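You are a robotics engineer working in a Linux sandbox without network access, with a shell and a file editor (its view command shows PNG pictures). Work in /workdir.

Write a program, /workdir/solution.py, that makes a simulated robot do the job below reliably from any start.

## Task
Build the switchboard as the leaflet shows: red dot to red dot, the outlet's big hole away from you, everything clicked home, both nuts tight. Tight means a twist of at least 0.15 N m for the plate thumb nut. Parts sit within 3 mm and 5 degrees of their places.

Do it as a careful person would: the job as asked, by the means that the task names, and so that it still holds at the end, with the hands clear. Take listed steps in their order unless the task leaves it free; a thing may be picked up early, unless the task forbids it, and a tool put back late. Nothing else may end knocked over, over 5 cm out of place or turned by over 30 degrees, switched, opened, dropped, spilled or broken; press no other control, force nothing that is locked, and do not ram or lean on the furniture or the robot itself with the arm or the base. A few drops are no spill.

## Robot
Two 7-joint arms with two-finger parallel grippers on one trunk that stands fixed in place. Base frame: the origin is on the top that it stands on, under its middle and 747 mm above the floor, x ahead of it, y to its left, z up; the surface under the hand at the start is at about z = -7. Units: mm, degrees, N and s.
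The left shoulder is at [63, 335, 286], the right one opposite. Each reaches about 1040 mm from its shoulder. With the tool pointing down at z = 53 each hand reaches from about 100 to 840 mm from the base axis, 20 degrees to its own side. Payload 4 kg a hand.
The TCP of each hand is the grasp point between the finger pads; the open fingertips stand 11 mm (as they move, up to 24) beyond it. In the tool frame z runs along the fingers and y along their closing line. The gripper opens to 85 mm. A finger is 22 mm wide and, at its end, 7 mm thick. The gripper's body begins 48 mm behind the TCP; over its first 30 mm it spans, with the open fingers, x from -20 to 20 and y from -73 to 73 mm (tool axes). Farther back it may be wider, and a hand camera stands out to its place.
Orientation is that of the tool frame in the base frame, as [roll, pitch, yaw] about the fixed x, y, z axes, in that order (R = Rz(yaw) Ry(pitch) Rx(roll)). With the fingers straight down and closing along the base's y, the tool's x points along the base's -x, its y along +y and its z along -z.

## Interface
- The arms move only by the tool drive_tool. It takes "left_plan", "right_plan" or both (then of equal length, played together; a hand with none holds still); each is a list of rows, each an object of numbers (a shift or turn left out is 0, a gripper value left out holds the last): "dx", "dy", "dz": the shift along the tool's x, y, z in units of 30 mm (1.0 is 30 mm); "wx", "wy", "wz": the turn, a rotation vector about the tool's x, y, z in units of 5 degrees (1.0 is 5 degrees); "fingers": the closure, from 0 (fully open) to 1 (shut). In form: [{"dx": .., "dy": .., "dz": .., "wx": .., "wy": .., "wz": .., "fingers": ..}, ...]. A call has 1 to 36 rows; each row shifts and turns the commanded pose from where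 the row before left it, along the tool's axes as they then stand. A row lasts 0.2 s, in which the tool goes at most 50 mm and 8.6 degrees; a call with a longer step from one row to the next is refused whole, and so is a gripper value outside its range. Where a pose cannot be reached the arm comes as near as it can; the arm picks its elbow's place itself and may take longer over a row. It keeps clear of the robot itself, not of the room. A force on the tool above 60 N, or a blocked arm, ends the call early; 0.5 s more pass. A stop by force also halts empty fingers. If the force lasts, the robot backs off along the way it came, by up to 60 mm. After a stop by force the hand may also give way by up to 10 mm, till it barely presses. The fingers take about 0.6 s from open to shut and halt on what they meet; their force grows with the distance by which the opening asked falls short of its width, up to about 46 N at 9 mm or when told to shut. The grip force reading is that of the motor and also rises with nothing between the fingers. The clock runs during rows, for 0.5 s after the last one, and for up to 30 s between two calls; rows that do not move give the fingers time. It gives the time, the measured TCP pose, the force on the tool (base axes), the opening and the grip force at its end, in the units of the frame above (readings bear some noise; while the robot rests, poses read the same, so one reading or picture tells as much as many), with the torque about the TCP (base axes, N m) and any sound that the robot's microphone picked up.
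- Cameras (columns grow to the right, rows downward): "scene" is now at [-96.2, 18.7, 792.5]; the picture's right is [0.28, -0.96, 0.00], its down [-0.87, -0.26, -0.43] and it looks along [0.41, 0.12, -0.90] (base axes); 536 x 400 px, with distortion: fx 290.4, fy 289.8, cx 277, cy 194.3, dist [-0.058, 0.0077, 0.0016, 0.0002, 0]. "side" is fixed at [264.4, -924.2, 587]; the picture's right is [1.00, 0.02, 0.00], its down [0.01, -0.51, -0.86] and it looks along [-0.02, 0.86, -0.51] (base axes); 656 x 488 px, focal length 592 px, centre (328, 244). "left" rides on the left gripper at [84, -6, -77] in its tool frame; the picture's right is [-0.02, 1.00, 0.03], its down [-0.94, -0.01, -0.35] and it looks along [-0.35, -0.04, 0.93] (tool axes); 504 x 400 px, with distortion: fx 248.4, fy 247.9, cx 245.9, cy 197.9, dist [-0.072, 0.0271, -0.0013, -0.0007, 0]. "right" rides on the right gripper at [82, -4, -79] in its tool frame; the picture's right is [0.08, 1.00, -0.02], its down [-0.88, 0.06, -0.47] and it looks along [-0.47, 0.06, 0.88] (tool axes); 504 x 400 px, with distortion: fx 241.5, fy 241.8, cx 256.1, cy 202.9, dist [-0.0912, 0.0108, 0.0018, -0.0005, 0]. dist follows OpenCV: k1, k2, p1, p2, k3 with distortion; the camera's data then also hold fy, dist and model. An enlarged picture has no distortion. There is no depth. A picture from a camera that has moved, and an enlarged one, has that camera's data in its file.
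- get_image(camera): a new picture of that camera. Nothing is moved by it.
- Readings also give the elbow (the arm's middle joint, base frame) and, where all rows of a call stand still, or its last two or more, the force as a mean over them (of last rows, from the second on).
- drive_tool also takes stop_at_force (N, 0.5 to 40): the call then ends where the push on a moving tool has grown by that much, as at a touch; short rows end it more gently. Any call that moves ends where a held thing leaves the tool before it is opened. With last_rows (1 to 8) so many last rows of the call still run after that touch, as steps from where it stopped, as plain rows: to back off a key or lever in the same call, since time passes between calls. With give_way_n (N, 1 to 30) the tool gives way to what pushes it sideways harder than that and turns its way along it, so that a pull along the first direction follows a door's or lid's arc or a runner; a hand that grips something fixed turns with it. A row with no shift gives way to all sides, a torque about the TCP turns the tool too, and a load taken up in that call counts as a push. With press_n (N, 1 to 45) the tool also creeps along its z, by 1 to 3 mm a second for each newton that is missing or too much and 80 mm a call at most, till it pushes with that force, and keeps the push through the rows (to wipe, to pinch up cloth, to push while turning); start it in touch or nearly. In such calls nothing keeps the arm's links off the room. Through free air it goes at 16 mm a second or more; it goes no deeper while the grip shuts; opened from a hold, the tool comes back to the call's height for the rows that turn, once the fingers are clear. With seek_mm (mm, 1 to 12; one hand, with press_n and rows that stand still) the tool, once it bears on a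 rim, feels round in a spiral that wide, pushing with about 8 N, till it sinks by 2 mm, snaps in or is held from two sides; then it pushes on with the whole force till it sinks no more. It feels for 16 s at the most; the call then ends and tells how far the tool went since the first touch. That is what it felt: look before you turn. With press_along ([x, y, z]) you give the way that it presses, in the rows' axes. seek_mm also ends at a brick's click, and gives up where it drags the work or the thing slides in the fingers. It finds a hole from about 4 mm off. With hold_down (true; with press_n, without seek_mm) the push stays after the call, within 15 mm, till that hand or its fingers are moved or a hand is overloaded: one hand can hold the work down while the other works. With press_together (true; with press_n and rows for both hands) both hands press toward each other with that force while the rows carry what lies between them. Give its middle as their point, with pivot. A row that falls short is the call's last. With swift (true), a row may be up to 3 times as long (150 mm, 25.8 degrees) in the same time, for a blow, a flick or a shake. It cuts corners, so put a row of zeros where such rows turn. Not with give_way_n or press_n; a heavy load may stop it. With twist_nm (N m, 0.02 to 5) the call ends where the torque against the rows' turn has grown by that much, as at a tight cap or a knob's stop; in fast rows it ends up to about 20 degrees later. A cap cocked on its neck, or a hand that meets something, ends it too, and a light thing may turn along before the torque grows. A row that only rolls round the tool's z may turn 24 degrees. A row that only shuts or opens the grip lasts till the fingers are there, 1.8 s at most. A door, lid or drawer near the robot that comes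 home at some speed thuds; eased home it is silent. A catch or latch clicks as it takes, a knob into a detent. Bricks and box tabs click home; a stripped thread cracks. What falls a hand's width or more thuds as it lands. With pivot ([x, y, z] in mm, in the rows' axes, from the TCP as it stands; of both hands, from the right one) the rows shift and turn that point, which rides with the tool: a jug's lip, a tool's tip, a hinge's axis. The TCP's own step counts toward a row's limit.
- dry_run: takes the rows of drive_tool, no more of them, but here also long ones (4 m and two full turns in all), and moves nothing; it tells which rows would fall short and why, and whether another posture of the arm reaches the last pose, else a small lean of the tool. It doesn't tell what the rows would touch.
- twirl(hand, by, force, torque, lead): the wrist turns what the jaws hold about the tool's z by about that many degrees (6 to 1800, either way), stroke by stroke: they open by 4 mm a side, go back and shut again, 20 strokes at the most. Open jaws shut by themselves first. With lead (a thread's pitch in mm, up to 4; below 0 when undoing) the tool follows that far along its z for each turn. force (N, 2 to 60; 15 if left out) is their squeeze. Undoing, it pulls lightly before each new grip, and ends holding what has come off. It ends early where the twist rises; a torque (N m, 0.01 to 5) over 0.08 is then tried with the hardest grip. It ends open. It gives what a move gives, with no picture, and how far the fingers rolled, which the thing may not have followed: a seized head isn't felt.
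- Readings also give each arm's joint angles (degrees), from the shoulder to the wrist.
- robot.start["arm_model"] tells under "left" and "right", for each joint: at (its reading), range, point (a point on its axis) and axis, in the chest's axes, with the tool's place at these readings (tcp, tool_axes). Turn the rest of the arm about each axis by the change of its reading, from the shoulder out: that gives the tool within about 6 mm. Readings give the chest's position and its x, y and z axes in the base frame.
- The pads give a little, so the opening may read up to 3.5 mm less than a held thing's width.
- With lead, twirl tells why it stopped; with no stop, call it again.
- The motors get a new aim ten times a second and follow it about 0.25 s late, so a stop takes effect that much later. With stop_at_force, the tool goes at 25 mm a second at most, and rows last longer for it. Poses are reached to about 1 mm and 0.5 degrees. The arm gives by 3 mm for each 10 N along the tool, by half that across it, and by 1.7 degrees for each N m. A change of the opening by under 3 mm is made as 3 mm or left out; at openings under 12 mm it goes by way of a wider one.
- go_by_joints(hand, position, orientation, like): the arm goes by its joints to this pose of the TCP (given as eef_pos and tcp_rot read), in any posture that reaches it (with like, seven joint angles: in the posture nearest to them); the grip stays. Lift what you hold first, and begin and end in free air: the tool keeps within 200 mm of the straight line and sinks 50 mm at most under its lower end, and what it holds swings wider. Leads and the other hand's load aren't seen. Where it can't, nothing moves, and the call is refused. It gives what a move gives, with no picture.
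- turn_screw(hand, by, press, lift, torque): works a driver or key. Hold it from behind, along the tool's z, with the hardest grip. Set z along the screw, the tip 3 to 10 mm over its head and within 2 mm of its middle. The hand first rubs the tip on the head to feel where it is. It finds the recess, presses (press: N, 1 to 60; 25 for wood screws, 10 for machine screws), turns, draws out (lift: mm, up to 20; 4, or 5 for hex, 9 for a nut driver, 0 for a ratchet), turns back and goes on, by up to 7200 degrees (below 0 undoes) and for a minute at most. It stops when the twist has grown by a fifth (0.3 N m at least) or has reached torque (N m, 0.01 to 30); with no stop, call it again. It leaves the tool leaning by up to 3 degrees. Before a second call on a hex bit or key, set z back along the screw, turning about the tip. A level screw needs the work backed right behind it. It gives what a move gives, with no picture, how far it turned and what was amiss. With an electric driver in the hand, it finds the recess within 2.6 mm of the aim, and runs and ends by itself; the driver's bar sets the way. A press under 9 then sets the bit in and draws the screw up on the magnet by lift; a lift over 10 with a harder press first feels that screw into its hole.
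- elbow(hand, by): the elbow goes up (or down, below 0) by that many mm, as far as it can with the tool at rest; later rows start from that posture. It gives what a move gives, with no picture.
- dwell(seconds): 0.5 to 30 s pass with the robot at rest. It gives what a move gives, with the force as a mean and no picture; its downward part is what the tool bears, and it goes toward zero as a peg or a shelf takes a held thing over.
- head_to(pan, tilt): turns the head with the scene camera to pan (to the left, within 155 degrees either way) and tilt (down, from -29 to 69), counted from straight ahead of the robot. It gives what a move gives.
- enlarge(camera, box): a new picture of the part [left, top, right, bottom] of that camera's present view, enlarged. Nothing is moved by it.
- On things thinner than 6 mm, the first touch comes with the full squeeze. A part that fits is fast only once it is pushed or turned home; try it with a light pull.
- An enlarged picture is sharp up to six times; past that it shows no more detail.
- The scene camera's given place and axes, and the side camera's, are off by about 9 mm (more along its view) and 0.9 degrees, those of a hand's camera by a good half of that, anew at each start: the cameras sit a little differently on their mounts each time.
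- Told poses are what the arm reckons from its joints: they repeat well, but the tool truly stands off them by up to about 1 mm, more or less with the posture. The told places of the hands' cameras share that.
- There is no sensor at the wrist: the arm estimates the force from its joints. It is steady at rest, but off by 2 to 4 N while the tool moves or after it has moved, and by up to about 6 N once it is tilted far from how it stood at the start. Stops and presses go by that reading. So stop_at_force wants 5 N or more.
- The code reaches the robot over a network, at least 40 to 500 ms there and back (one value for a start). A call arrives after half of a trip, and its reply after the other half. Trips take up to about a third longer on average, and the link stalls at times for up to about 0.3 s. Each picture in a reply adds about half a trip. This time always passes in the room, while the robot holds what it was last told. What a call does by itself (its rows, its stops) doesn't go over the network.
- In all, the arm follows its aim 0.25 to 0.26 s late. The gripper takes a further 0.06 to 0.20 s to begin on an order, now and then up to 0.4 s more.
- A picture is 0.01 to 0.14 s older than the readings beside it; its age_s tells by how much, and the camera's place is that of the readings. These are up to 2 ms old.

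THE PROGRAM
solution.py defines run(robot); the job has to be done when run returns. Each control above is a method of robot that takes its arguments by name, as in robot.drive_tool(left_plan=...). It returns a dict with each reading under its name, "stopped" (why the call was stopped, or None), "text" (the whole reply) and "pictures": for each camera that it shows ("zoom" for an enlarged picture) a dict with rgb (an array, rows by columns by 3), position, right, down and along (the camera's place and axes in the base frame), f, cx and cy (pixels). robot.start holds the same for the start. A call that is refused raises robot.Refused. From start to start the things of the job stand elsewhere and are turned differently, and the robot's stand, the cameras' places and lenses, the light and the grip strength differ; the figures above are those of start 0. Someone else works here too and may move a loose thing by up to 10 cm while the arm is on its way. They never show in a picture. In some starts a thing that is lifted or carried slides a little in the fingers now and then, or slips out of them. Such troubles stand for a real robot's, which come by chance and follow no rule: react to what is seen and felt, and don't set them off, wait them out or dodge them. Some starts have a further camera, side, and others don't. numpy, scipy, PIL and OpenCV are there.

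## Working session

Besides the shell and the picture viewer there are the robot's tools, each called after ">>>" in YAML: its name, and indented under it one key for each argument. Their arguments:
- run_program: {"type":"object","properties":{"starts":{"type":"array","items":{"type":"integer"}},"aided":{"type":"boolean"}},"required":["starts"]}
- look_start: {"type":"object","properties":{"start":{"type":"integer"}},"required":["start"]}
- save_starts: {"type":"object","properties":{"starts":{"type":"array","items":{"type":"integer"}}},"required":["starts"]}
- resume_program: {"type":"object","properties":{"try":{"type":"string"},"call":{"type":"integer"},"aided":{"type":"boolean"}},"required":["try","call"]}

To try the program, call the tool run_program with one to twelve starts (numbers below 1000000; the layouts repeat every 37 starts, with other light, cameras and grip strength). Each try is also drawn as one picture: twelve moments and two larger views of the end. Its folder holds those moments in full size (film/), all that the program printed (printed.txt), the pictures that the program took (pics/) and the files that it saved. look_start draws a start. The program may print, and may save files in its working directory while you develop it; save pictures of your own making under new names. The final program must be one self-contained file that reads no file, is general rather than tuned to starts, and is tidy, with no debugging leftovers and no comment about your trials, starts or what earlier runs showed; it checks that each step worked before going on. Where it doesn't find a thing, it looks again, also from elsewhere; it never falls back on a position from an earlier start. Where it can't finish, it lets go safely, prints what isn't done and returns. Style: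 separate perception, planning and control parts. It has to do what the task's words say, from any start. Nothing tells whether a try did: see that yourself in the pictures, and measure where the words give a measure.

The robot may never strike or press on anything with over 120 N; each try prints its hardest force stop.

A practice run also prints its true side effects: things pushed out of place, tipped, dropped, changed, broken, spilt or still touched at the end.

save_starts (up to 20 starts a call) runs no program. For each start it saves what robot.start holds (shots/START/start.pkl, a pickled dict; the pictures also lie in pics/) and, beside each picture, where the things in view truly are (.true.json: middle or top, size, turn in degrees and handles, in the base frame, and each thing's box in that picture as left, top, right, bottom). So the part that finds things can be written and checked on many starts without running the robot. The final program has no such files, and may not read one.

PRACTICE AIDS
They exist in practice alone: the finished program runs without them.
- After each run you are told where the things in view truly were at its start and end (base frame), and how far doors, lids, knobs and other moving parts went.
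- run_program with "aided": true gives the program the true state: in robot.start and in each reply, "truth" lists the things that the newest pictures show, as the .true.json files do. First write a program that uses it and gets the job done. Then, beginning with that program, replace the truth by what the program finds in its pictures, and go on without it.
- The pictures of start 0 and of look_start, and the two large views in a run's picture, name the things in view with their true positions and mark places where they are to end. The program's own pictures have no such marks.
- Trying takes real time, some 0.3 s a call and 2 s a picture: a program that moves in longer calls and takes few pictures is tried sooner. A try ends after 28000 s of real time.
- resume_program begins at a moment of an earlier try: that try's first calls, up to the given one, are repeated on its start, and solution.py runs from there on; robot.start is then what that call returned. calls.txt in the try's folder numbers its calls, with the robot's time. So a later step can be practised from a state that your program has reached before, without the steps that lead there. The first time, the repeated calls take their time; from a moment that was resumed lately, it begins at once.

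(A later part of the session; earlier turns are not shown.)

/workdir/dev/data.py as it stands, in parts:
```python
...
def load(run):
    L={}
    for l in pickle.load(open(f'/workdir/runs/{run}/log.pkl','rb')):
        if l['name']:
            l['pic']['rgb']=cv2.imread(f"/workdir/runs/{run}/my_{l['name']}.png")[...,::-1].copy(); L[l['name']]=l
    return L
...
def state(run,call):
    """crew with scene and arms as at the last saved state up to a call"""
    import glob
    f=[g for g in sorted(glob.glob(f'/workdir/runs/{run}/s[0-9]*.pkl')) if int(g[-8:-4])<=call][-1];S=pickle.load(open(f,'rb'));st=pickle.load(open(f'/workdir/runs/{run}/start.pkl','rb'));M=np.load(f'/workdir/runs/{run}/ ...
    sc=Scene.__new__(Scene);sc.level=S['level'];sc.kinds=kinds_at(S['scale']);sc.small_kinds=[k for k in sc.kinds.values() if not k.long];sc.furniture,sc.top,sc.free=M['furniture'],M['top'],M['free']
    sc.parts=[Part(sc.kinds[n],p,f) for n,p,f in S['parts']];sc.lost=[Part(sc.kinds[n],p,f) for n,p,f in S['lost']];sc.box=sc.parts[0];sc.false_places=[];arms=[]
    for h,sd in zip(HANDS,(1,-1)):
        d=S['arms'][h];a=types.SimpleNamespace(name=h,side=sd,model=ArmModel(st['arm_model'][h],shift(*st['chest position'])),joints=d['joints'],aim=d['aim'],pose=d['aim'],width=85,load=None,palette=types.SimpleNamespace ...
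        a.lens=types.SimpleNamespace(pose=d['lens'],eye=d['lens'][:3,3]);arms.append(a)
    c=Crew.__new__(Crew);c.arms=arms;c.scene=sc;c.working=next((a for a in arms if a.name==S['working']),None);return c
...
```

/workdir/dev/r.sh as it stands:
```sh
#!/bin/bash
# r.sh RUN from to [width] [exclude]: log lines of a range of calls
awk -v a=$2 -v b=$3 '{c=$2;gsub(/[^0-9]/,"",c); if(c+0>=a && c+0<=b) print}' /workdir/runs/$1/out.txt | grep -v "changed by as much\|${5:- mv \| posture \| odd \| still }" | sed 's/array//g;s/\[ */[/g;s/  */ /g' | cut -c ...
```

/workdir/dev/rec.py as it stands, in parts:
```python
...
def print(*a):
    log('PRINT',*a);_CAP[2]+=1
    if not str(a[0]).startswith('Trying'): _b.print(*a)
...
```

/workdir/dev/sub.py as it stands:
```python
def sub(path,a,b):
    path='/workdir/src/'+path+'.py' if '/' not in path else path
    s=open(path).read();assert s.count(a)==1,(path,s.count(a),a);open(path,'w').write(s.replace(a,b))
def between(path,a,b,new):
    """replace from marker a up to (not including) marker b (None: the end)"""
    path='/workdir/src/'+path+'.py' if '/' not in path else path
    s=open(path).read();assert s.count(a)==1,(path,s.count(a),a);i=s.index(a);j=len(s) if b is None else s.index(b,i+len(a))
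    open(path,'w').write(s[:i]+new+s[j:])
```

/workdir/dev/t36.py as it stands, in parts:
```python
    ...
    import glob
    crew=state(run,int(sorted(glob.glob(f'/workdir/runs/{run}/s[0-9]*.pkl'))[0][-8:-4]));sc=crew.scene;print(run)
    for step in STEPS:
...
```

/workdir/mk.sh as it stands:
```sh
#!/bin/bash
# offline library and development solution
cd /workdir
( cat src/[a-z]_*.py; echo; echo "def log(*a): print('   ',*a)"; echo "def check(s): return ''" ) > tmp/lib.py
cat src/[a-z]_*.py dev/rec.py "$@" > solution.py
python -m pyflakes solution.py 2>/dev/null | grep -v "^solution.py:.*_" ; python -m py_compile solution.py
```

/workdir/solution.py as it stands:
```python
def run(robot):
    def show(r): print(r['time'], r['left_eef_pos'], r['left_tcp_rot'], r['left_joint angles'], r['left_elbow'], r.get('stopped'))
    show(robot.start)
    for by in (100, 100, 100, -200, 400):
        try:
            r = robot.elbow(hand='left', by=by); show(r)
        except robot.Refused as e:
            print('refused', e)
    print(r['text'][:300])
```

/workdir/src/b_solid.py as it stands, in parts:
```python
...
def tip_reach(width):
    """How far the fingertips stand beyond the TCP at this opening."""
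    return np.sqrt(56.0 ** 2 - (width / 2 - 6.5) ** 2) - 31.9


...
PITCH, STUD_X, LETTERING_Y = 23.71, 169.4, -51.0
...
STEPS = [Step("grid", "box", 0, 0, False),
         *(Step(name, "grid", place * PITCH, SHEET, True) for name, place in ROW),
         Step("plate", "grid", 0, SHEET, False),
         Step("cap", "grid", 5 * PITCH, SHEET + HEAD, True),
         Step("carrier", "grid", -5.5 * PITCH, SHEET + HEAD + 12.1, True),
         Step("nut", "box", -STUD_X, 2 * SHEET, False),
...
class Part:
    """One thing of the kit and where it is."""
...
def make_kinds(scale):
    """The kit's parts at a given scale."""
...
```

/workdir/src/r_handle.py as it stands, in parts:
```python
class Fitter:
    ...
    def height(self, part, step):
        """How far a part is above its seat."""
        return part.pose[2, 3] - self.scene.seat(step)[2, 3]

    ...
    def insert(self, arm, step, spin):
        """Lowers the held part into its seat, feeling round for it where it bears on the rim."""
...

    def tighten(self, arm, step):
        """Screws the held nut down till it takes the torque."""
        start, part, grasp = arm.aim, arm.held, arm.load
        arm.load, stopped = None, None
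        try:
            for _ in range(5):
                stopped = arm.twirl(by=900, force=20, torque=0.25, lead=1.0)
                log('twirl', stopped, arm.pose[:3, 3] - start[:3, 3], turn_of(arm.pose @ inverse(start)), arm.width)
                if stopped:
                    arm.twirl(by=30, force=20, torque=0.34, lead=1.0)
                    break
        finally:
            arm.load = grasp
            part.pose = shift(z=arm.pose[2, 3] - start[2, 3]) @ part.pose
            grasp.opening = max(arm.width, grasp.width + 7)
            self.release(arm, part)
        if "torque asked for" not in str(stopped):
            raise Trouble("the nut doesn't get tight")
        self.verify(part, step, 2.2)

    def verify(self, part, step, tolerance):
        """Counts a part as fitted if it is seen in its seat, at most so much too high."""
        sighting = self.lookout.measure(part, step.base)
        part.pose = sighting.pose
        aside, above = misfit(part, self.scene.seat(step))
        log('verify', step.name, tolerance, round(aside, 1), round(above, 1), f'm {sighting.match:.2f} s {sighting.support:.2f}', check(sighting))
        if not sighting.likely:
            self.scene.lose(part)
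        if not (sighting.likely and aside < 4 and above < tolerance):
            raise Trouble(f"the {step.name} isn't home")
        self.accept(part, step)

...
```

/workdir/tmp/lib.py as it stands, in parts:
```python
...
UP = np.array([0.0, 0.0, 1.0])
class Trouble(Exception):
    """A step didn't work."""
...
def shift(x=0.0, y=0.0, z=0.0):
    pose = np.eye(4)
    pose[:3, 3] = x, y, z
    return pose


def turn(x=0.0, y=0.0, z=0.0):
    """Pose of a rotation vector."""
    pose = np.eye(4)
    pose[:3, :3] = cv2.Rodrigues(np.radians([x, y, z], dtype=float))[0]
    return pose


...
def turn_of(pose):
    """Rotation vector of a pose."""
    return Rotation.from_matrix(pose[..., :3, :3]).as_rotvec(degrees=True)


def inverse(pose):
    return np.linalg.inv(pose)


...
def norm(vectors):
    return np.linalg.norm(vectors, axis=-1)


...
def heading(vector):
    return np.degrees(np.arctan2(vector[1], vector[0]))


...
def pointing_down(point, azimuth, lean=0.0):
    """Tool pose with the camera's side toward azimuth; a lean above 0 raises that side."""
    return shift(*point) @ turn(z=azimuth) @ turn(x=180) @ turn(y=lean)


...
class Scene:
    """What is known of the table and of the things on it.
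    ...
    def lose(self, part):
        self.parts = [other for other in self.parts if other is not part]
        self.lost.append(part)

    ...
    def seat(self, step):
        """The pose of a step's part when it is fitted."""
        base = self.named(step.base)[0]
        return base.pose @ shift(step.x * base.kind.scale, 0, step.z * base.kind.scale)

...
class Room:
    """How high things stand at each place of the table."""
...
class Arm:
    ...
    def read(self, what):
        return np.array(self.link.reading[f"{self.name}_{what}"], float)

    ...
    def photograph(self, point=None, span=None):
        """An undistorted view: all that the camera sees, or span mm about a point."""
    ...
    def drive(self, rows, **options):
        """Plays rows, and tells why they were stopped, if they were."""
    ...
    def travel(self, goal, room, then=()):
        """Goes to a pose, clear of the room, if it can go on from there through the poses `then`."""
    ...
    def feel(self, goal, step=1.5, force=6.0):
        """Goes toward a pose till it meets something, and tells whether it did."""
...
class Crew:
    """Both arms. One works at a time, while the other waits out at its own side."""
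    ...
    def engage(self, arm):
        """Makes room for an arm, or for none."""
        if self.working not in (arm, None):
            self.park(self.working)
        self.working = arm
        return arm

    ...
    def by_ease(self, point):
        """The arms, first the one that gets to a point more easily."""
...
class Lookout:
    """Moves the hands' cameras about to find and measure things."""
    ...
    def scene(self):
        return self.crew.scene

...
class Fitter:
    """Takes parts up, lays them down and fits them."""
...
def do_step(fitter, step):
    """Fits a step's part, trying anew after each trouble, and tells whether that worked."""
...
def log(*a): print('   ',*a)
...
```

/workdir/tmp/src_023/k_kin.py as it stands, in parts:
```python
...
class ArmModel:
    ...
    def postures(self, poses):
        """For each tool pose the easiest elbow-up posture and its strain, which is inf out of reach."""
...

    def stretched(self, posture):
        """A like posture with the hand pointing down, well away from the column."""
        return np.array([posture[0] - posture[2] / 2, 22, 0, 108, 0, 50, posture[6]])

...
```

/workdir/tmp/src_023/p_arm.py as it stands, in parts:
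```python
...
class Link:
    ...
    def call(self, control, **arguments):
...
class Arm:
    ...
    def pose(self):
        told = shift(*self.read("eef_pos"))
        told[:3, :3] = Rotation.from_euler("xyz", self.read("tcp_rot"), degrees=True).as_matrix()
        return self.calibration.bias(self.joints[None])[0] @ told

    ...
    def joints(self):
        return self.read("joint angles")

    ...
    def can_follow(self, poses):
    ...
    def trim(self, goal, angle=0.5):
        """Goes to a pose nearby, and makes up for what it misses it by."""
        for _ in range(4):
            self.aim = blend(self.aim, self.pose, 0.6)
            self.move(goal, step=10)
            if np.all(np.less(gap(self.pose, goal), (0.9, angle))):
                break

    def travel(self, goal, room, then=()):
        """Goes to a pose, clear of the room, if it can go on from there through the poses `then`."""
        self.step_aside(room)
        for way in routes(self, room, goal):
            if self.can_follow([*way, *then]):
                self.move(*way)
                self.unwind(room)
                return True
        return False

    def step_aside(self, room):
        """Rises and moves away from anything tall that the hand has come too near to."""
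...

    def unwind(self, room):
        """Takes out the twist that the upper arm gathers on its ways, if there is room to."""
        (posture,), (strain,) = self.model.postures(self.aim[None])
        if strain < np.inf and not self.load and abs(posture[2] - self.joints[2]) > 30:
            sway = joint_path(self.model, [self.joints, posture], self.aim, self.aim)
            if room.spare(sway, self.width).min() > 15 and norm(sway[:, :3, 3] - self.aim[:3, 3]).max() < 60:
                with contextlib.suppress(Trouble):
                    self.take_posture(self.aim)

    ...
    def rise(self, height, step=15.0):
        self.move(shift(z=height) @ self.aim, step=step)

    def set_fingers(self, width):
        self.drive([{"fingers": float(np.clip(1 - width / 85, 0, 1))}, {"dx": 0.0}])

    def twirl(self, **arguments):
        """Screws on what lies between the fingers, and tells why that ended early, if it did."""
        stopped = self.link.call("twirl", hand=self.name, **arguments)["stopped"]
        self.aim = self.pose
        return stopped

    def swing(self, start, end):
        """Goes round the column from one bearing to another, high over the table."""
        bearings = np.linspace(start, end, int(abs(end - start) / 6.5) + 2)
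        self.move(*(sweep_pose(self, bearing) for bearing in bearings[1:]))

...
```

```bash
cd /workdir && export OMP_NUM_THREADS=1 && sed -n 42,85p src/d_calib.py && python - <<'E'
import sys; sys.path.insert(0,'dev')
from sub import *
sub('src/p_arm.py','''        """Takes out the twist that the upper arm gathers on its ways, if there is room to."""
        (posture,), (strain,) = self.model.postures(self.aim[None])
        if strain < np.inf and not self.load and abs(posture[2] - self.joints[2]) > 30:
''','''        """Takes out the sag of the elbow, and if there is room the twist, that the arm gathers on its ways."""
        (posture,), (strain,) = self.model.postures(self.aim[None])
        sag = self.model.elbow_height(posture) - self.model.elbow_height(self.joints)
        if strain < np.inf and sag > 30:
            with contextlib.suppress(Trouble):
                self.link.call("elbow", hand=self.name, by=float(sag))
        if strain < np.inf and not self.load and abs(posture[2] - self.joints[2]) > 30:
''')
sub('src/k_kin.py','''    def stretched(self, posture):
''','''    def elbow_height(self, posture):
        return self.shoulder[2] + self.upper * np.cos(np.radians(posture[1]))

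    def stretched(self, posture):
''')
between('src/p_arm.py','    def twirl(self','    def swing(','''    def screw(self, angle, torque):
        """Screws on what lies between the fingers. Tells how far they rolled, and why they stopped, if they did."""
        reply = self.link.call("twirl", hand=self.name, by=angle, force=20, torque=torque, lead=LEAD)
        self.aim = self.pose
        return abs(float(reply.get("fingers rolled", 0))), reply["stopped"]

''')
between('src/r_handle.py','    def tighten(self','    def verify(','''    def tighten(self, arm, step):
        """Screws the held nut down till it takes the torque, with the hand as upright as it can be."""
        part, width, arm.load = arm.held, arm.load.width, None
        self.scene.parts.append(part)
        arm.set_fingers(width + 10)
        upright = pointing_down([*self.scene.seat(step)[:2, 3], arm.aim[2, 3]], heading(arm.aim[:3, 0]))
        reached = np.isfinite(arm.model.postures(upright[None])[1][0]) and arm.can_follow([upright])
        hold = upright if reached else arm.aim
        for _ in range(5):
            arm.trim(hold @ turn(z=heading((inverse(hold) @ arm.aim)[:3, 0])))
            rolled, stopped = arm.screw(900, 0.25)
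            log('twirl', reached, stopped, arm.pose[:3, 3] - hold[:3, 3], turn_of(arm.pose @ inverse(hold)), arm.width)
            sunk = shift(z=-np.clip(self.height(part, step), 0, LEAD * rolled / 360))
            part.pose, hold = sunk @ part.pose, sunk @ hold
            if stopped:
                break
        tight = "torque asked for" in str(stopped)
        if tight:
            arm.screw(30, 0.34)
        arm.rise(self.HOVER)
        arm.set_fingers(width + 20)
        if not tight:
            self.scene.lose(part)
            raise Trouble("the nut doesn't get tight")
        self.verify(part, step, 2.2)

''')
E
grep -n "^PITCH\|^STUD_X\|^SHEET\|^HEAD" -B3 -A6 src/b_solid.py | head -40; sed -n '/def screw/,/def swing/p' src/p_arm.py | head -12; grep -a "fingers rolled" runs/025*/out.txt | grep -av "rolled: [89][0-9][0-9]" | cut -d: -f2- | cut -c1-120 | awk '{$1="";$2="";print}' | head -30
```

```text
class Calibration:
    """How an arm's camera mount and the zeros of its joints differ from what is told."""

    SPREAD = np.array([5.0] * 3 + [0.5] * 3 + [0.1] * 7)

    def __init__(self, model, values=np.zeros(13)):
        self.model, self.zeros = model, values[6:13]
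        self.mount = shift(*values[:3]) @ turn(*values[3:6])

    def bias(self, postures):
        """The moves that take the tool from its told poses to its true ones."""
        return self.model.forward(postures + self.zeros) @ inverse(self.model.forward(postures))

    def correct(self, views):
        for view, bias in zip(views, self.bias(np.array([view.joints for view in views]))):
            view.pose = bias @ view.told @ self.mount


def calibrate(models, views, label):
    """Calibrations of the arms from each one's views of the label, the label's height and the remaining error."""
    def calibrations(values):
        found = [Calibration(model, own) for model, own in zip(models, values[:-1].reshape(len(models), -1))]
        for calibration, own in zip(found, views):
            calibration.correct(own)
        return found

    def scatter(values):
        calibrations(values)
        points = np.array([view.on_level(track, values[-1]) for view, track in zip(every_view, tracks)])
        middle = np.nansum(points, axis=0) / np.maximum(seen.sum(axis=0), 1)[:, None]
        return np.nan_to_num(points - middle)[..., :2]

    every_view, spread = sum(views, []), np.tile(Calibration.SPREAD, len(models))
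    values = np.append(0 * spread, label[2, 3])
    for _ in range(2):
        calibrations(values)
        tracks = track_lettering(every_view, shift(z=values[-1] - label[2, 3]) @ label)
        seen = np.isfinite(tracks[..., 0])
        values = least_squares(lambda v: np.append(scatter(v), 0.35 * v[:-1] / spread), values,
                               loss="soft_l1", f_scale=0.4, x_scale=[*spread, 5]).x
    enough = all(np.sum(own.sum(axis=1) >= 3) >= 9 for own in np.split(seen, len(models)))
    return calibrations(values), values[-1], np.percentile(norm(scatter(values))[seen], 85) if enough else np.inf
109-
110-TRUNK = trunk_shape()
111-SHOULDERS = [turned([(130, z), (130, z + 60)], "robot", 60, y) for y in (-330, 330) for z in (220, 280)]
112:PITCH, STUD_X, LETTERING_Y = 23.71, 169.4, -51.0
113-DOT_X = {"box": 195.7, "grid": 153.4}
114:SHEET, HEAD, BOX_HEIGHT, BOARD_HEIGHT = 8.06, 14.1, 34.3, 11.8
115-
116-# The leaflet: the modules from the red dot on, with their places in pitches, and all steps in their order.
117-ROW = [("fuse", -5.5), ("indicator", -4.5), ("outlet", -3), *(("switch", k - 1.5) for k in range(5)),
118-       ("bell push", 3.5), ("regulator", 5)]
119-Step = collections.namedtuple("Step", "name base x z clicks")
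120-STEPS = [Step("grid", "box", 0, 0, False),
    def screw(self, angle, torque):
        """Screws on what lies between the fingers. Tells how far they rolled, and why they stopped, if they did."""
        reply = self.link.call("twirl", hand=self.name, by=angle, force=20, torque=torque, lead=LEAD)
        self.aim = self.pose
        return abs(float(reply.get("fingers rolled", 0))), reply["stopped"]

    def swing(self, start, end):
  .. fingers rolled: 12.0 strokes: 2 stopped: the twist at the wrist rose to the torque asked for
  .. fingers rolled: 6.0 strokes: 2 stopped: the twist at the wrist rose to the torque asked for
  .. fingers rolled: 6.0 strokes: 2 stopped: the twist at the wrist rose to the torque asked for
  .. fingers rolled: 604.0 strokes: 6 stopped: the twist at the wrist rose to the torque asked for
  .. fingers rolled: 1.0 strokes: 2 stopped: the twist at the wrist rose to the torque asked for
  .. fingers rolled: 520.0 strokes: 5 stopped: the twist at the wrist rose to the torque asked for
  .. fingers rolled: 1.0 strokes: 2 stopped: the twist at the wrist rose to the torque asked for
  .. fingers rolled: 232.0 strokes: 4 stopped: the twist at the wrist rose to the torque asked for
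  .. fingers rolled: 1.0 strokes: 2 stopped: the twist at the wrist rose to the torque asked for
  .. fingers rolled: 770.0 strokes: 5
  .. fingers rolled: 284.0 strokes: 4 stopped: the twist at the wrist rose to the torque asked for
  .. fingers rolled: 10.0 strokes: 2 stopped: the twist at the wrist rose to the torque asked for
  .. fingers rolled: 516.0 strokes: 5 stopped: the twist at the wrist rose to the torque asked for
  .. fingers rolled: 1.0 strokes: 2 stopped: the twist at the wrist rose to the torque asked for
  .. fingers rolled: 41.0 strokes: 1 stopped: the grip shut on nothing
  .. fingers rolled: 0.0 strokes: 0 stopped: the jaws are shut, and hold nothing
  .. fingers rolled: 423.0 strokes: 5 stopped: the twist at the wrist rose to the torque asked for
  .. fingers rolled: 11.0 strokes: 2 stopped: the twist at the wrist rose to the torque asked for
  .. fingers rolled: 232.0 strokes: 5 stopped: the twist at the wrist rose to the torque asked for
  .. fingers rolled: 6.0 strokes: 2 stopped: the twist at the wrist rose to the torque asked for
  .. fingers rolled: 134.0 strokes: 3 stopped: the twist at the wrist rose to the torque asked for
  .. fingers rolled: 1.0 strokes: 2 stopped: the twist at the wrist rose to the torque asked for
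  .. fingers rolled: 618.0 strokes: 6 stopped: the twist at the wrist rose to the torque asked for
  .. fingers rolled: 1.0 strokes: 2 stopped: the twist at the wrist rose to the torque asked for
  .. fingers rolled: 510.0 strokes: 6 stopped: the twist at the wrist rose to the torque asked for
  .. fingers rolled: 2.0 strokes: 2 stopped: the twist at the wrist rose to the torque asked for
```

```bash
cd /workdir && export OMP_NUM_THREADS=1 && python - <<'E'
import sys; sys.path.insert(0,'dev')
from sub import *
sub('src/b_solid.py','PITCH, STUD_X, LETTERING_Y = 23.71, 169.4, -51.0','PITCH, STUD_X, LETTERING_Y, LEAD = 23.71, 169.4, -51.0, 1.0')
E
cat > dev/mkresume.py <<'E'
"""mkresume.py RUN CALL [extra.py]: solution.py that goes on from a saved state"""
import sys,pickle,base64,zlib,subprocess,numpy as np
run,call=sys.argv[1],int(sys.argv[2]);d=f'/workdir/runs/{run}/'
S=pickle.load(open(d+f's{call:04d}.pkl','rb'));S['start']=pickle.load(open(d+'start.pkl','rb'));S['maps']=dict(np.load(d+'maps.npz'))
open('/workdir/tmp/resume.py','w').write('_BLOB='+repr(base64.b64encode(zlib.compress(pickle.dumps(S))))+'''
import base64 as _b64, zlib as _z, types as _ty
def _restore(robot):
    S=_pickle.loads(_z.decompress(_b64.b64decode(_BLOB)))
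    _pickle.dump(S['start'],open('start.pkl','wb'))
    for k,v in S['start'].items(): robot.start.setdefault(k,v)
    robot.start.update(robot.dwell(seconds=0.5));_N[0]=S['call']+1
    crew=Crew(robot);sc=crew.scene=Scene.__new__(Scene);sc.level=S['level'];sc.kinds=make_kinds(S['scale']);sc.small_kinds=[k for k in sc.kinds.values() if not k.long]
    vars(sc).update(S['maps']);sc.parts=[Part(sc.kinds[n],p,f) for n,p,f in S['parts']];sc.lost=[Part(sc.kinds[n],p,f) for n,p,f in S['lost']];sc.box=sc.parts[0];sc.false_places=[]
    for a in crew.arms:
        d=S['arms'][a.name];a.calibration.mount,a.calibration.zeros=d['mount'],d['zeros'];a.palette=_ty.SimpleNamespace(**d['palette']);a.aim=d['aim']
    crew.working=next((a for a in crew.arms if a.name==S['working']),None)
    lookout=Lookout(crew);return crew,lookout,Fitter(crew,lookout),STEPS[sum(p.fitted for p in sc.parts)-1:]
def _go(robot):
    crew,lookout,fitter,to_do=_restore(robot)
    for step in to_do[:_COUNT]:
        if not do_step(fitter,step): break
_COUNT=2
def run(robot):
    try: _go(robot)
    except SystemExit: print('DEV CAP')
    except Exception: log(_tb.format_exc());raise
''')
subprocess.run(['./mk.sh','tmp/resume.py',*sys.argv[3:]])
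E
cat > tmp/x_nut.py <<'E'
def _go(robot):
    crew,lookout,fitter,to_do=_restore(robot)
    do_step(fitter,to_do[0])
    for step in STEPS[-2:][::-1]:
        seat=crew.scene.seat(step);arm=crew.engage(crew.by_ease(seat[:3,3])[0])
        P=np.array([pointing_down(seat[:3,3]+(6.5+tip_reach(22))*UP,heading(seat[:3,0])+az) for az in (45,135,225,315)])
        goal=P[np.argmin(np.abs(arm.model.postures(P)[0][:,6]))]
        arm.travel(shift(z=50)@goal,Room(crew.scene));arm.set_fingers(36);arm.trim(shift(z=25)@goal);arm.feel(goal,3)
        def angle():
            arm.photograph(seat[:3,3],80);t=min(_TRUTH[0],key=lambda t:norm(seat[:3,3]+8*UP-t['centre']));return t['name'],t['centre'],[v for k,v in t.items() if 'turn' in k or 'yaw' in k]
        log('before',angle());arm.set_fingers(0);arm.link.call('dwell',seconds=1);log('Mz0',arm.read('moment')*100)
        for k in range(9):
            arm.drive([{'wz':0.3},{'dx':0.},{'dx':0.}]);arm.link.call('dwell',seconds=1);log('Mz',1.5*(k+1),arm.read('moment')*100,angle())
        arm.aim=arm.pose;arm.set_fingers(36);arm.link.call('dwell',seconds=1);log('open',arm.read('moment')*100,angle());arm.rise(60)
E
ls runs/025_start13/s1*.pkl; python dev/mkresume.py 025_start13 465
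```

```text
runs/025_start13/s1010.pkl
runs/025_start13/s1043.pkl
runs/025_start13/s1063.pkl
runs/025_start13/s1100.pkl
runs/025_start13/s1121.pkl
runs/025_start13/s1136.pkl
runs/025_start13/s1157.pkl
runs/025_start13/s1191.pkl
runs/025_start13/s1216.pkl
runs/025_start13/s1226.pkl
runs/025_start13/s1246.pkl
```

>>> resume_program:
  try: "025_start13"
  call: 465
  aided: true

```text
start 13: the program ran to its end; ended at 1216 s after 218 calls; force stops 0; side effects: none; picture: runs/027_start13/film.png
truly, at the start (base frame, mm): module grid middle [452.0, 179.0, 13.0], turned -86.0 degrees; face plate middle [469.0, -248.0, 13.0], turned -81.0 degrees; fuse module middle [217.0, 313.0, 10.0], turned -137.0 degrees; indicator module middle [337.0, 263.0, 10.0], turned -114.0 degrees; outlet module middle [200.0, -137.0, 14.0], turned -130.0 degrees; switch module middle [256.0, -523.0, 10.0], turned 163.0 degrees; switch module middle [290.0, 364.0, 10.0], turned 116.0 degrees; switch module middle [182.0, -446.0, 10.0], turned -149.0 degrees; switch module middle [381.0, 478.0, 10.0], turned -54.0 degrees; switch module middle [388.0, 123.0, 10.0], turned -179.0 degrees; bell push module middle [482.0, -499.0, 10.0], turned 161.0 degrees; fan regulator module middle [97.0, 171.0, 19.0], turned 0.0 degrees; fuse carrier middle [288.0, -325.0, 6.0], turned -67.0 degrees; regulator cap middle [164.0, -36.0, 7.0], turned 116.0 degrees; plate thumb nut middle [144.0, 205.0, 7.0], turned -123.0 degrees; plate thumb nut middle [276.0, -400.0, 7.0], turned -53.0 degrees
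truly, at the end (base frame, mm): module grid middle [308.0, -48.0, 49.0], turned -89.0 degrees; face plate middle [469.0, -248.0, 13.0], turned -81.0 degrees; fuse module middle [305.0, 81.0, 54.0], turned -89.0 degrees; indicator module middle [306.0, 58.0, 54.0], turned -89.0 degrees; outlet module middle [306.0, 22.0, 52.0], turned -89.0 degrees; switch module middle [256.0, -523.0, 10.0], turned 163.0 degrees; switch module middle [308.0, -36.0, 54.0], turned -89.0 degrees; switch module middle [308.0, -60.0, 54.0], turned -89.0 degrees; switch module middle [381.0, 478.0, 10.0], turned -54.0 degrees; switch module middle [307.0, -13.0, 54.0], turned -89.0 degrees; bell push module middle [482.0, -499.0, 10.0], turned 161.0 degrees; fan regulator module middle [97.0, 171.0, 19.0], turned 0.0 degrees; fuse carrier middle [288.0, -325.0, 6.0], turned -67.0 degrees; regulator cap middle [164.0, -36.0, 7.0], turned 116.0 degrees; plate thumb nut middle [144.0, 205.0, 7.0], turned -123.0 degrees; plate thumb nut middle [276.0, -400.0, 7.0], turned -53.0 degrees
```

```bash
cd /workdir && dev/r.sh 027_start13 0 9999 150 "NOFOLLOW\|odd\|move switch\|trim\|rise" | head -24; grep -ac NOFOLLOW runs/027_start13/out.txt; grep -a "ADVANCE nut\|twirl\|move nut" runs/025_start7/out.txt | cut -c1-150; python dev/mkresume.py 025_start7 853 tmp/x_nut.py
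```

```text
[964 c468] ADVANCE switch [540. 386. 15.4] rss 107 cpu 0
[964 c516] PRINT Trying again: no hand can take the switch.
[999 c517] ADVANCE switch [540. 386. 15.4] rss 215 cpu 16
[999 c565] PRINT Trying again: no hand can take the switch.
[1031 c566] ADVANCE switch [540. 386. 15.4] rss 216 cpu 32
[1064 c608] mv left travel 22 [542.5 401.6 84.1] err [-0.2 0.3 0.2] 0.20 [-55 85 -64 60 11 88 111]
[1068 c611] confirm [0.3 0.1 0. ] [0. 0.1 -0.1] m 0.81 s 0.92 T [-0.7 0.1 -0.6] tilt 0
[1074 c614] grip 0.1 [0.1 0. -0.3] [1.1 2.8 -0.8] 36.5
[1080 c618] mv left travel 5 [543.2 400.7 48.7] err [0.5 -0.4 0. ] 0.17 [-38 73 -12 60 -31 92 141]
[1086 c620] laid True [-0.5 -0.1 -0.3] [0.6 2.9 -0.2]
[1089 c622] ADVANCE switch [540. 386. 15.4] rss 216 cpu 45
[1094 c624] mv left travel 18 [539.6 387.9 95.3] err [-0.8 -0.6 0.6] 0.07 [-5 37 2 96 -2 46 109]
[1095 c626] confirm [-0.3 -0.2 0. ] [0. -0. -0.1] m 0.81 s 1.00 T [-0.3 0.8 -0.6] tilt 0
[1102 c629] grip 0.1 [0.2 0.4 -0.2] [0.7 0. -0.6] 36.6
[1112 c633] mv left travel 30 [308.9 -38.9 118.2] err [0.7 -0.2 1. ] 0.40 [94 43 61 104 -43 59 -106]
[1114 c635] load [-0. 0. 0.] [-0. -0.1 0. ] m -0.00 s 0.94 T [0.1 -0.1 -0.2] tilt 0
[1114 c636] align grid [-0. -0.5 -0.1] 0.12 0.95 335
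[1122 c639] felt True [0. 0.1 10.6] [0.5 0.3 -0.1] [-0.1 0.2 0.1]
[1124 c640] .. heard: snap
[1125 c641] pressed 22 [0.1 0.7 0.3]
[1125 c641] ACCEPT switch
[1129 c643] ADVANCE switch [182.4 -445.8 10.1] rss 216 cpu 46
[1139 c645] mv left travel 32 [59.5 709.6 328.4] err [-0.5 -0.3 -1.6] 0.24 [-37 16 69 93 -15 81 -71]
[1143 c646] posture left [-87 9 3 91 0 78 -89] err [-0.8 0.1 -0.5]
136
[1482 c822] ADVANCE nut [131.8  27.5   2. ] rss 259 cpu 84
[1482 c822] move nut right 3.3 final lean 0 w 23 43 togo 0.0
[1566 c839] twirl None [-0.3  0.5 -0.7] [  0.3  -1.4 179.9] 34.4
[1626 c840] twirl None [-0.4  0.6 -3.4] [ 0.3 -1.4 89.4] 32.4
[1689 c841] twirl the twist at the wrist rose to the torque asked for [ 0.3  0.5 -5.8] [   0.5    0.7 -129.1] 32.4
[1709 c850] ADVANCE nut [ 180.7 -312.5    1.6] rss 259 cpu 85
[1720 c853] move nut left 15.1 final lean 4 w 23 43 togo 0.0
[1815 c874] twirl None [-0.9 -0.1 -1.4] [  9.1  -9.8 179. ] 32.4
[1886 c875] twirl None [-0.6 -0.3 -3.9] [  8.9 -10.  178.9] 32.4
[1946 c876] twirl the twist at the wrist rose to the torque asked for [-1.9  0.1 -3.1] [  -6.3    4.5 -117.2] 32.4Traceback (most recent call last):
  File "/workdir/dev/mkresume.py", line 4, in <module>
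    S=pickle.load(open(d+f's{call:04d}.pkl','rb'));S['start']=pickle.load(open(d+'start.pkl','rb'));S['maps']=dict(np.load(d+'maps.npz'))
                  ~~~~^^^^^^^^^^^^^^^^^^^^^^^^^^^
FileNotFoundError: [Errno 2] No such file or directory: '/workdir/runs/025_start7/s0853.pkl'
```

```bash
cd /workdir && python - <<'E'
import sys; sys.path.insert(0,'dev')
from sub import *
between('src/p_arm.py','    def unwind(self','        if strain < np.inf and not self.load and abs','''    def raise_elbow(self):
        """Takes out the sag that the elbow gathers on the arm's ways."""
        (posture,), (strain,) = self.model.postures(self.aim[None])
        sag = self.model.elbow_height(posture) - self.model.elbow_height(self.joints)
        if strain < np.inf and sag > 30:
            with contextlib.suppress(Trouble):
                self.link.call("elbow", hand=self.name, by=float(sag))

    def unwind(self, room):
        """Takes out the twist that the upper arm gathers on its ways, if there is room to."""
        self.raise_elbow()
        (posture,), (strain,) = self.model.postures(self.aim[None])
''')
sub('src/p_arm.py','''        self.step_aside(room)
''','''        self.raise_elbow()
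        self.step_aside(room)
''')
E
python dev/mkresume.py 025_start7 850 tmp/x_nut.py
```

```text
(no output)
```

>>> resume_program:
  try: "025_start7"
  call: 850
  aided: true

```text
start 7: the program ran to its end; ended at 2069 s after 126 calls; force stops 0; side effects: none; picture: runs/028_start7/film.png
truly, at the start (base frame, mm): module grid middle [407.0, -291.0, 8.0], turned 100.0 degrees; face plate middle [397.0, 139.0, 8.0], turned 84.0 degrees; fuse module middle [25.0, -415.0, 6.0], turned 74.0 degrees; indicator module middle [294.0, 423.0, 6.0], turned -71.0 degrees; outlet module middle [115.0, -203.0, 10.0], turned 75.0 degrees; switch module middle [485.0, -298.0, 6.0], turned -87.0 degrees; switch module middle [268.0, 232.0, 6.0], turned 112.0 degrees; switch module middle [281.0, -456.0, 6.0], turned 32.0 degrees; switch module middle [252.0, 337.0, 6.0], turned -96.0 degrees; switch module middle [161.0, 320.0, 6.0], turned -174.0 degrees; bell push module middle [333.0, -556.0, 6.0], turned -168.0 degrees; fan regulator module middle [18.0, 149.0, 15.0], turned 132.0 degrees; fuse carrier middle [154.0, -110.0, 2.0], turned 67.0 degrees; regulator cap middle [186.0, 208.0, 2.0], turned 38.0 degrees; plate thumb nut middle [131.0, 28.0, 2.0], turned -68.0 degrees; plate thumb nut middle [181.0, -312.0, 2.0], turned 110.0 degrees
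truly, at the end (base frame, mm): module grid middle [275.0, -74.0, 47.0], turned -87.0 degrees; face plate middle [275.0, -74.0, 55.0], turned 93.0 degrees; fuse module middle [266.0, 62.0, 52.0], turned 94.0 degrees; indicator module middle [268.0, 37.0, 51.0], turned -87.0 degrees; outlet module middle [270.0, 0.0, 50.0], turned -87.0 degrees; switch module middle [274.0, -62.0, 53.0], turned -86.0 degrees; switch module middle [273.0, -37.0, 52.0], turned -87.0 degrees; switch module middle [276.0, -87.0, 52.0], turned -87.0 degrees; switch module middle [277.0, -111.0, 52.0], turned -87.0 degrees; switch module middle [279.0, -136.0, 53.0], turned -87.0 degrees; bell push module middle [280.0, -161.0, 53.0], turned -86.0 degrees; fan regulator module middle [282.0, -198.0, 55.0], turned -87.0 degrees; fuse carrier middle [266.0, 62.0, 77.0], turned -86.0 degrees; regulator cap middle [282.0, -198.0, 74.0], turned 72.0 degrees; plate thumb nut middle [264.0, 103.0, 68.0], turned 109.0 degrees; plate thumb nut middle [286.0, -251.0, 68.0], turned -97.0 degrees
```

```bash
cd /workdir && dev/r.sh 028_start7 0 9999 170 "NOFOLLOW\|odd\| mv \|posture" | head -70
```

```text
[1710 c853] ADVANCE nut [180.7 -312.5 1.6] rss 108 cpu 1
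[1721 c856] move nut left 15.1 final lean 4 w 23 43 togo 0.0
[1734 c862] confirm [-0.3 -0. 0. ] [-0. -0.1 0. ] m 0.65 s 0.96 T [-0.6 -0.6 -0.4] tilt 0
[1740 c865] grip -2.0 [0.1 -0.3 -0.2] [-1. 0.4 1.6] 47.4
[1746 c870] load [-0. 0. -0.] [0. 0.1 -0. ] m 0.72 s 1.00 T [-0.1 0.5 -1.8] tilt 1
[1746 c871] align box [-0.6 -0.3 0. ] 0.03 0.87 211
[1749 c873] trimmed [-0.7 0.5 14.8] [-0.1 -0.2 -0.1]
[1751 c874] felt True [-0.3 -0.4 6.4] [-2.7 0.7 1.4] [-0.3 -0.6 0.2]
[1815 c878] .. fingers rolled: 900.0 strokes: 6
[1815 c878] twirl True None [0.6 -0.6 -1.8] [-0.6 0.6 179.4] 32.4
[1885 c880] .. fingers rolled: 900.0 strokes: 6
[1885 c880] twirl True None [-0.6 -0.3 -0. ] [-0.4 -1.5 179.9] 32.4
[1939 c883] .. fingers rolled: 520.0 strokes: 5 stopped: the twist at the wrist rose to the torque asked for
[1939 c883] twirl True the twist at the wrist rose to the torque asked for [0.5 0.4 -2. ] [-0.6 0.1 -114. ] 32.4
[1950 c884] .. fingers rolled: 1.0 strokes: 2 stopped: the twist at the wrist rose to the torque asked for
[1979 c897] align box [0.9 0.2 0.1] -0.07 0.96 354
[1979 c897] verify nut 2.2 0.2 0.5 m 0.28 s 0.97 T [0.1 -0.3 -0.1] tilt 0
[1979 c897] ACCEPT nut
[1993 c904] before ('plate thumb nut', [286.0, -251.0, 68.0], [-96.0])
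[1996 c906] Mz0 [26. -25. 26.]
[1999 c909] Mz 1.5 [1. -42. 29.] ('plate thumb nut', [286.0, -251.0, 68.0], [-96.0])
[2002 c912] Mz 3.0 [28. -18. 28.] ('plate thumb nut', [286.0, -251.0, 68.0], [-96.0])
[2004 c915] Mz 4.5 [29. -9. 26.] ('plate thumb nut', [286.0, -251.0, 68.0], [-97.0])
[2007 c918] Mz 6.0 [-24. -27. 8.] ('plate thumb nut', [286.0, -251.0, 68.0], [-97.0])
[2010 c921] Mz 7.5 [-15. -26. 11.] ('plate thumb nut', [286.0, -251.0, 68.0], [-97.0])
[2013 c924] Mz 9.0 [15. -15. 14.] ('plate thumb nut', [286.0, -251.0, 68.0], [-97.0])
[2016 c927] Mz 10.5 [-13. -8. -9.] ('plate thumb nut', [286.0, -251.0, 68.0], [-97.0])
[2019 c930] Mz 12.0 [17. 0. -7.] ('plate thumb nut', [286.0, -251.0, 68.0], [-97.0])
[2022 c933] Mz 13.5 [-12. -2. -14.] ('plate thumb nut', [286.0, -251.0, 68.0], [-97.0])
[2025 c936] open [-4. -12. 1.] ('plate thumb nut', [286.0, -251.0, 68.0], [-97.0])
[2035 c943] before ('plate thumb nut', [264.0, 103.0, 68.0], [115.0])
[2038 c945] Mz0 [0. 7. 16.]
[2041 c948] Mz 1.5 [10. -6. 25.] ('plate thumb nut', [264.0, 103.0, 68.0], [115.0])
[2044 c951] Mz 3.0 [23. 15. 14.] ('plate thumb nut', [264.0, 103.0, 68.0], [115.0])
[2047 c954] Mz 4.5 [27. 9. 15.] ('plate thumb nut', [264.0, 103.0, 68.0], [114.0])
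[2050 c957] Mz 6.0 [-10. -8. 38.] ('plate thumb nut', [264.0, 103.0, 68.0], [113.0])
[2052 c960] Mz 7.5 [26. 14. 36.] ('plate thumb nut', [264.0, 103.0, 68.0], [112.0])
[2055 c963] Mz 9.0 [21. 13. 30.] ('plate thumb nut', [264.0, 103.0, 68.0], [111.0])
[2058 c966] Mz 10.5 [15. 15. 39.] ('plate thumb nut', [264.0, 103.0, 68.0], [110.0])
[2061 c969] Mz 12.0 [11. 13. 45.] ('plate thumb nut', [264.0, 103.0, 68.0], [109.0])
[2064 c972] Mz 13.5 [12. 6. 41.] ('plate thumb nut', [264.0, 103.0, 68.0], [109.0])
[2067 c975] open [-6. -1. 6.] ('plate thumb nut', [264.0, 103.0, 68.0], [109.0])
```

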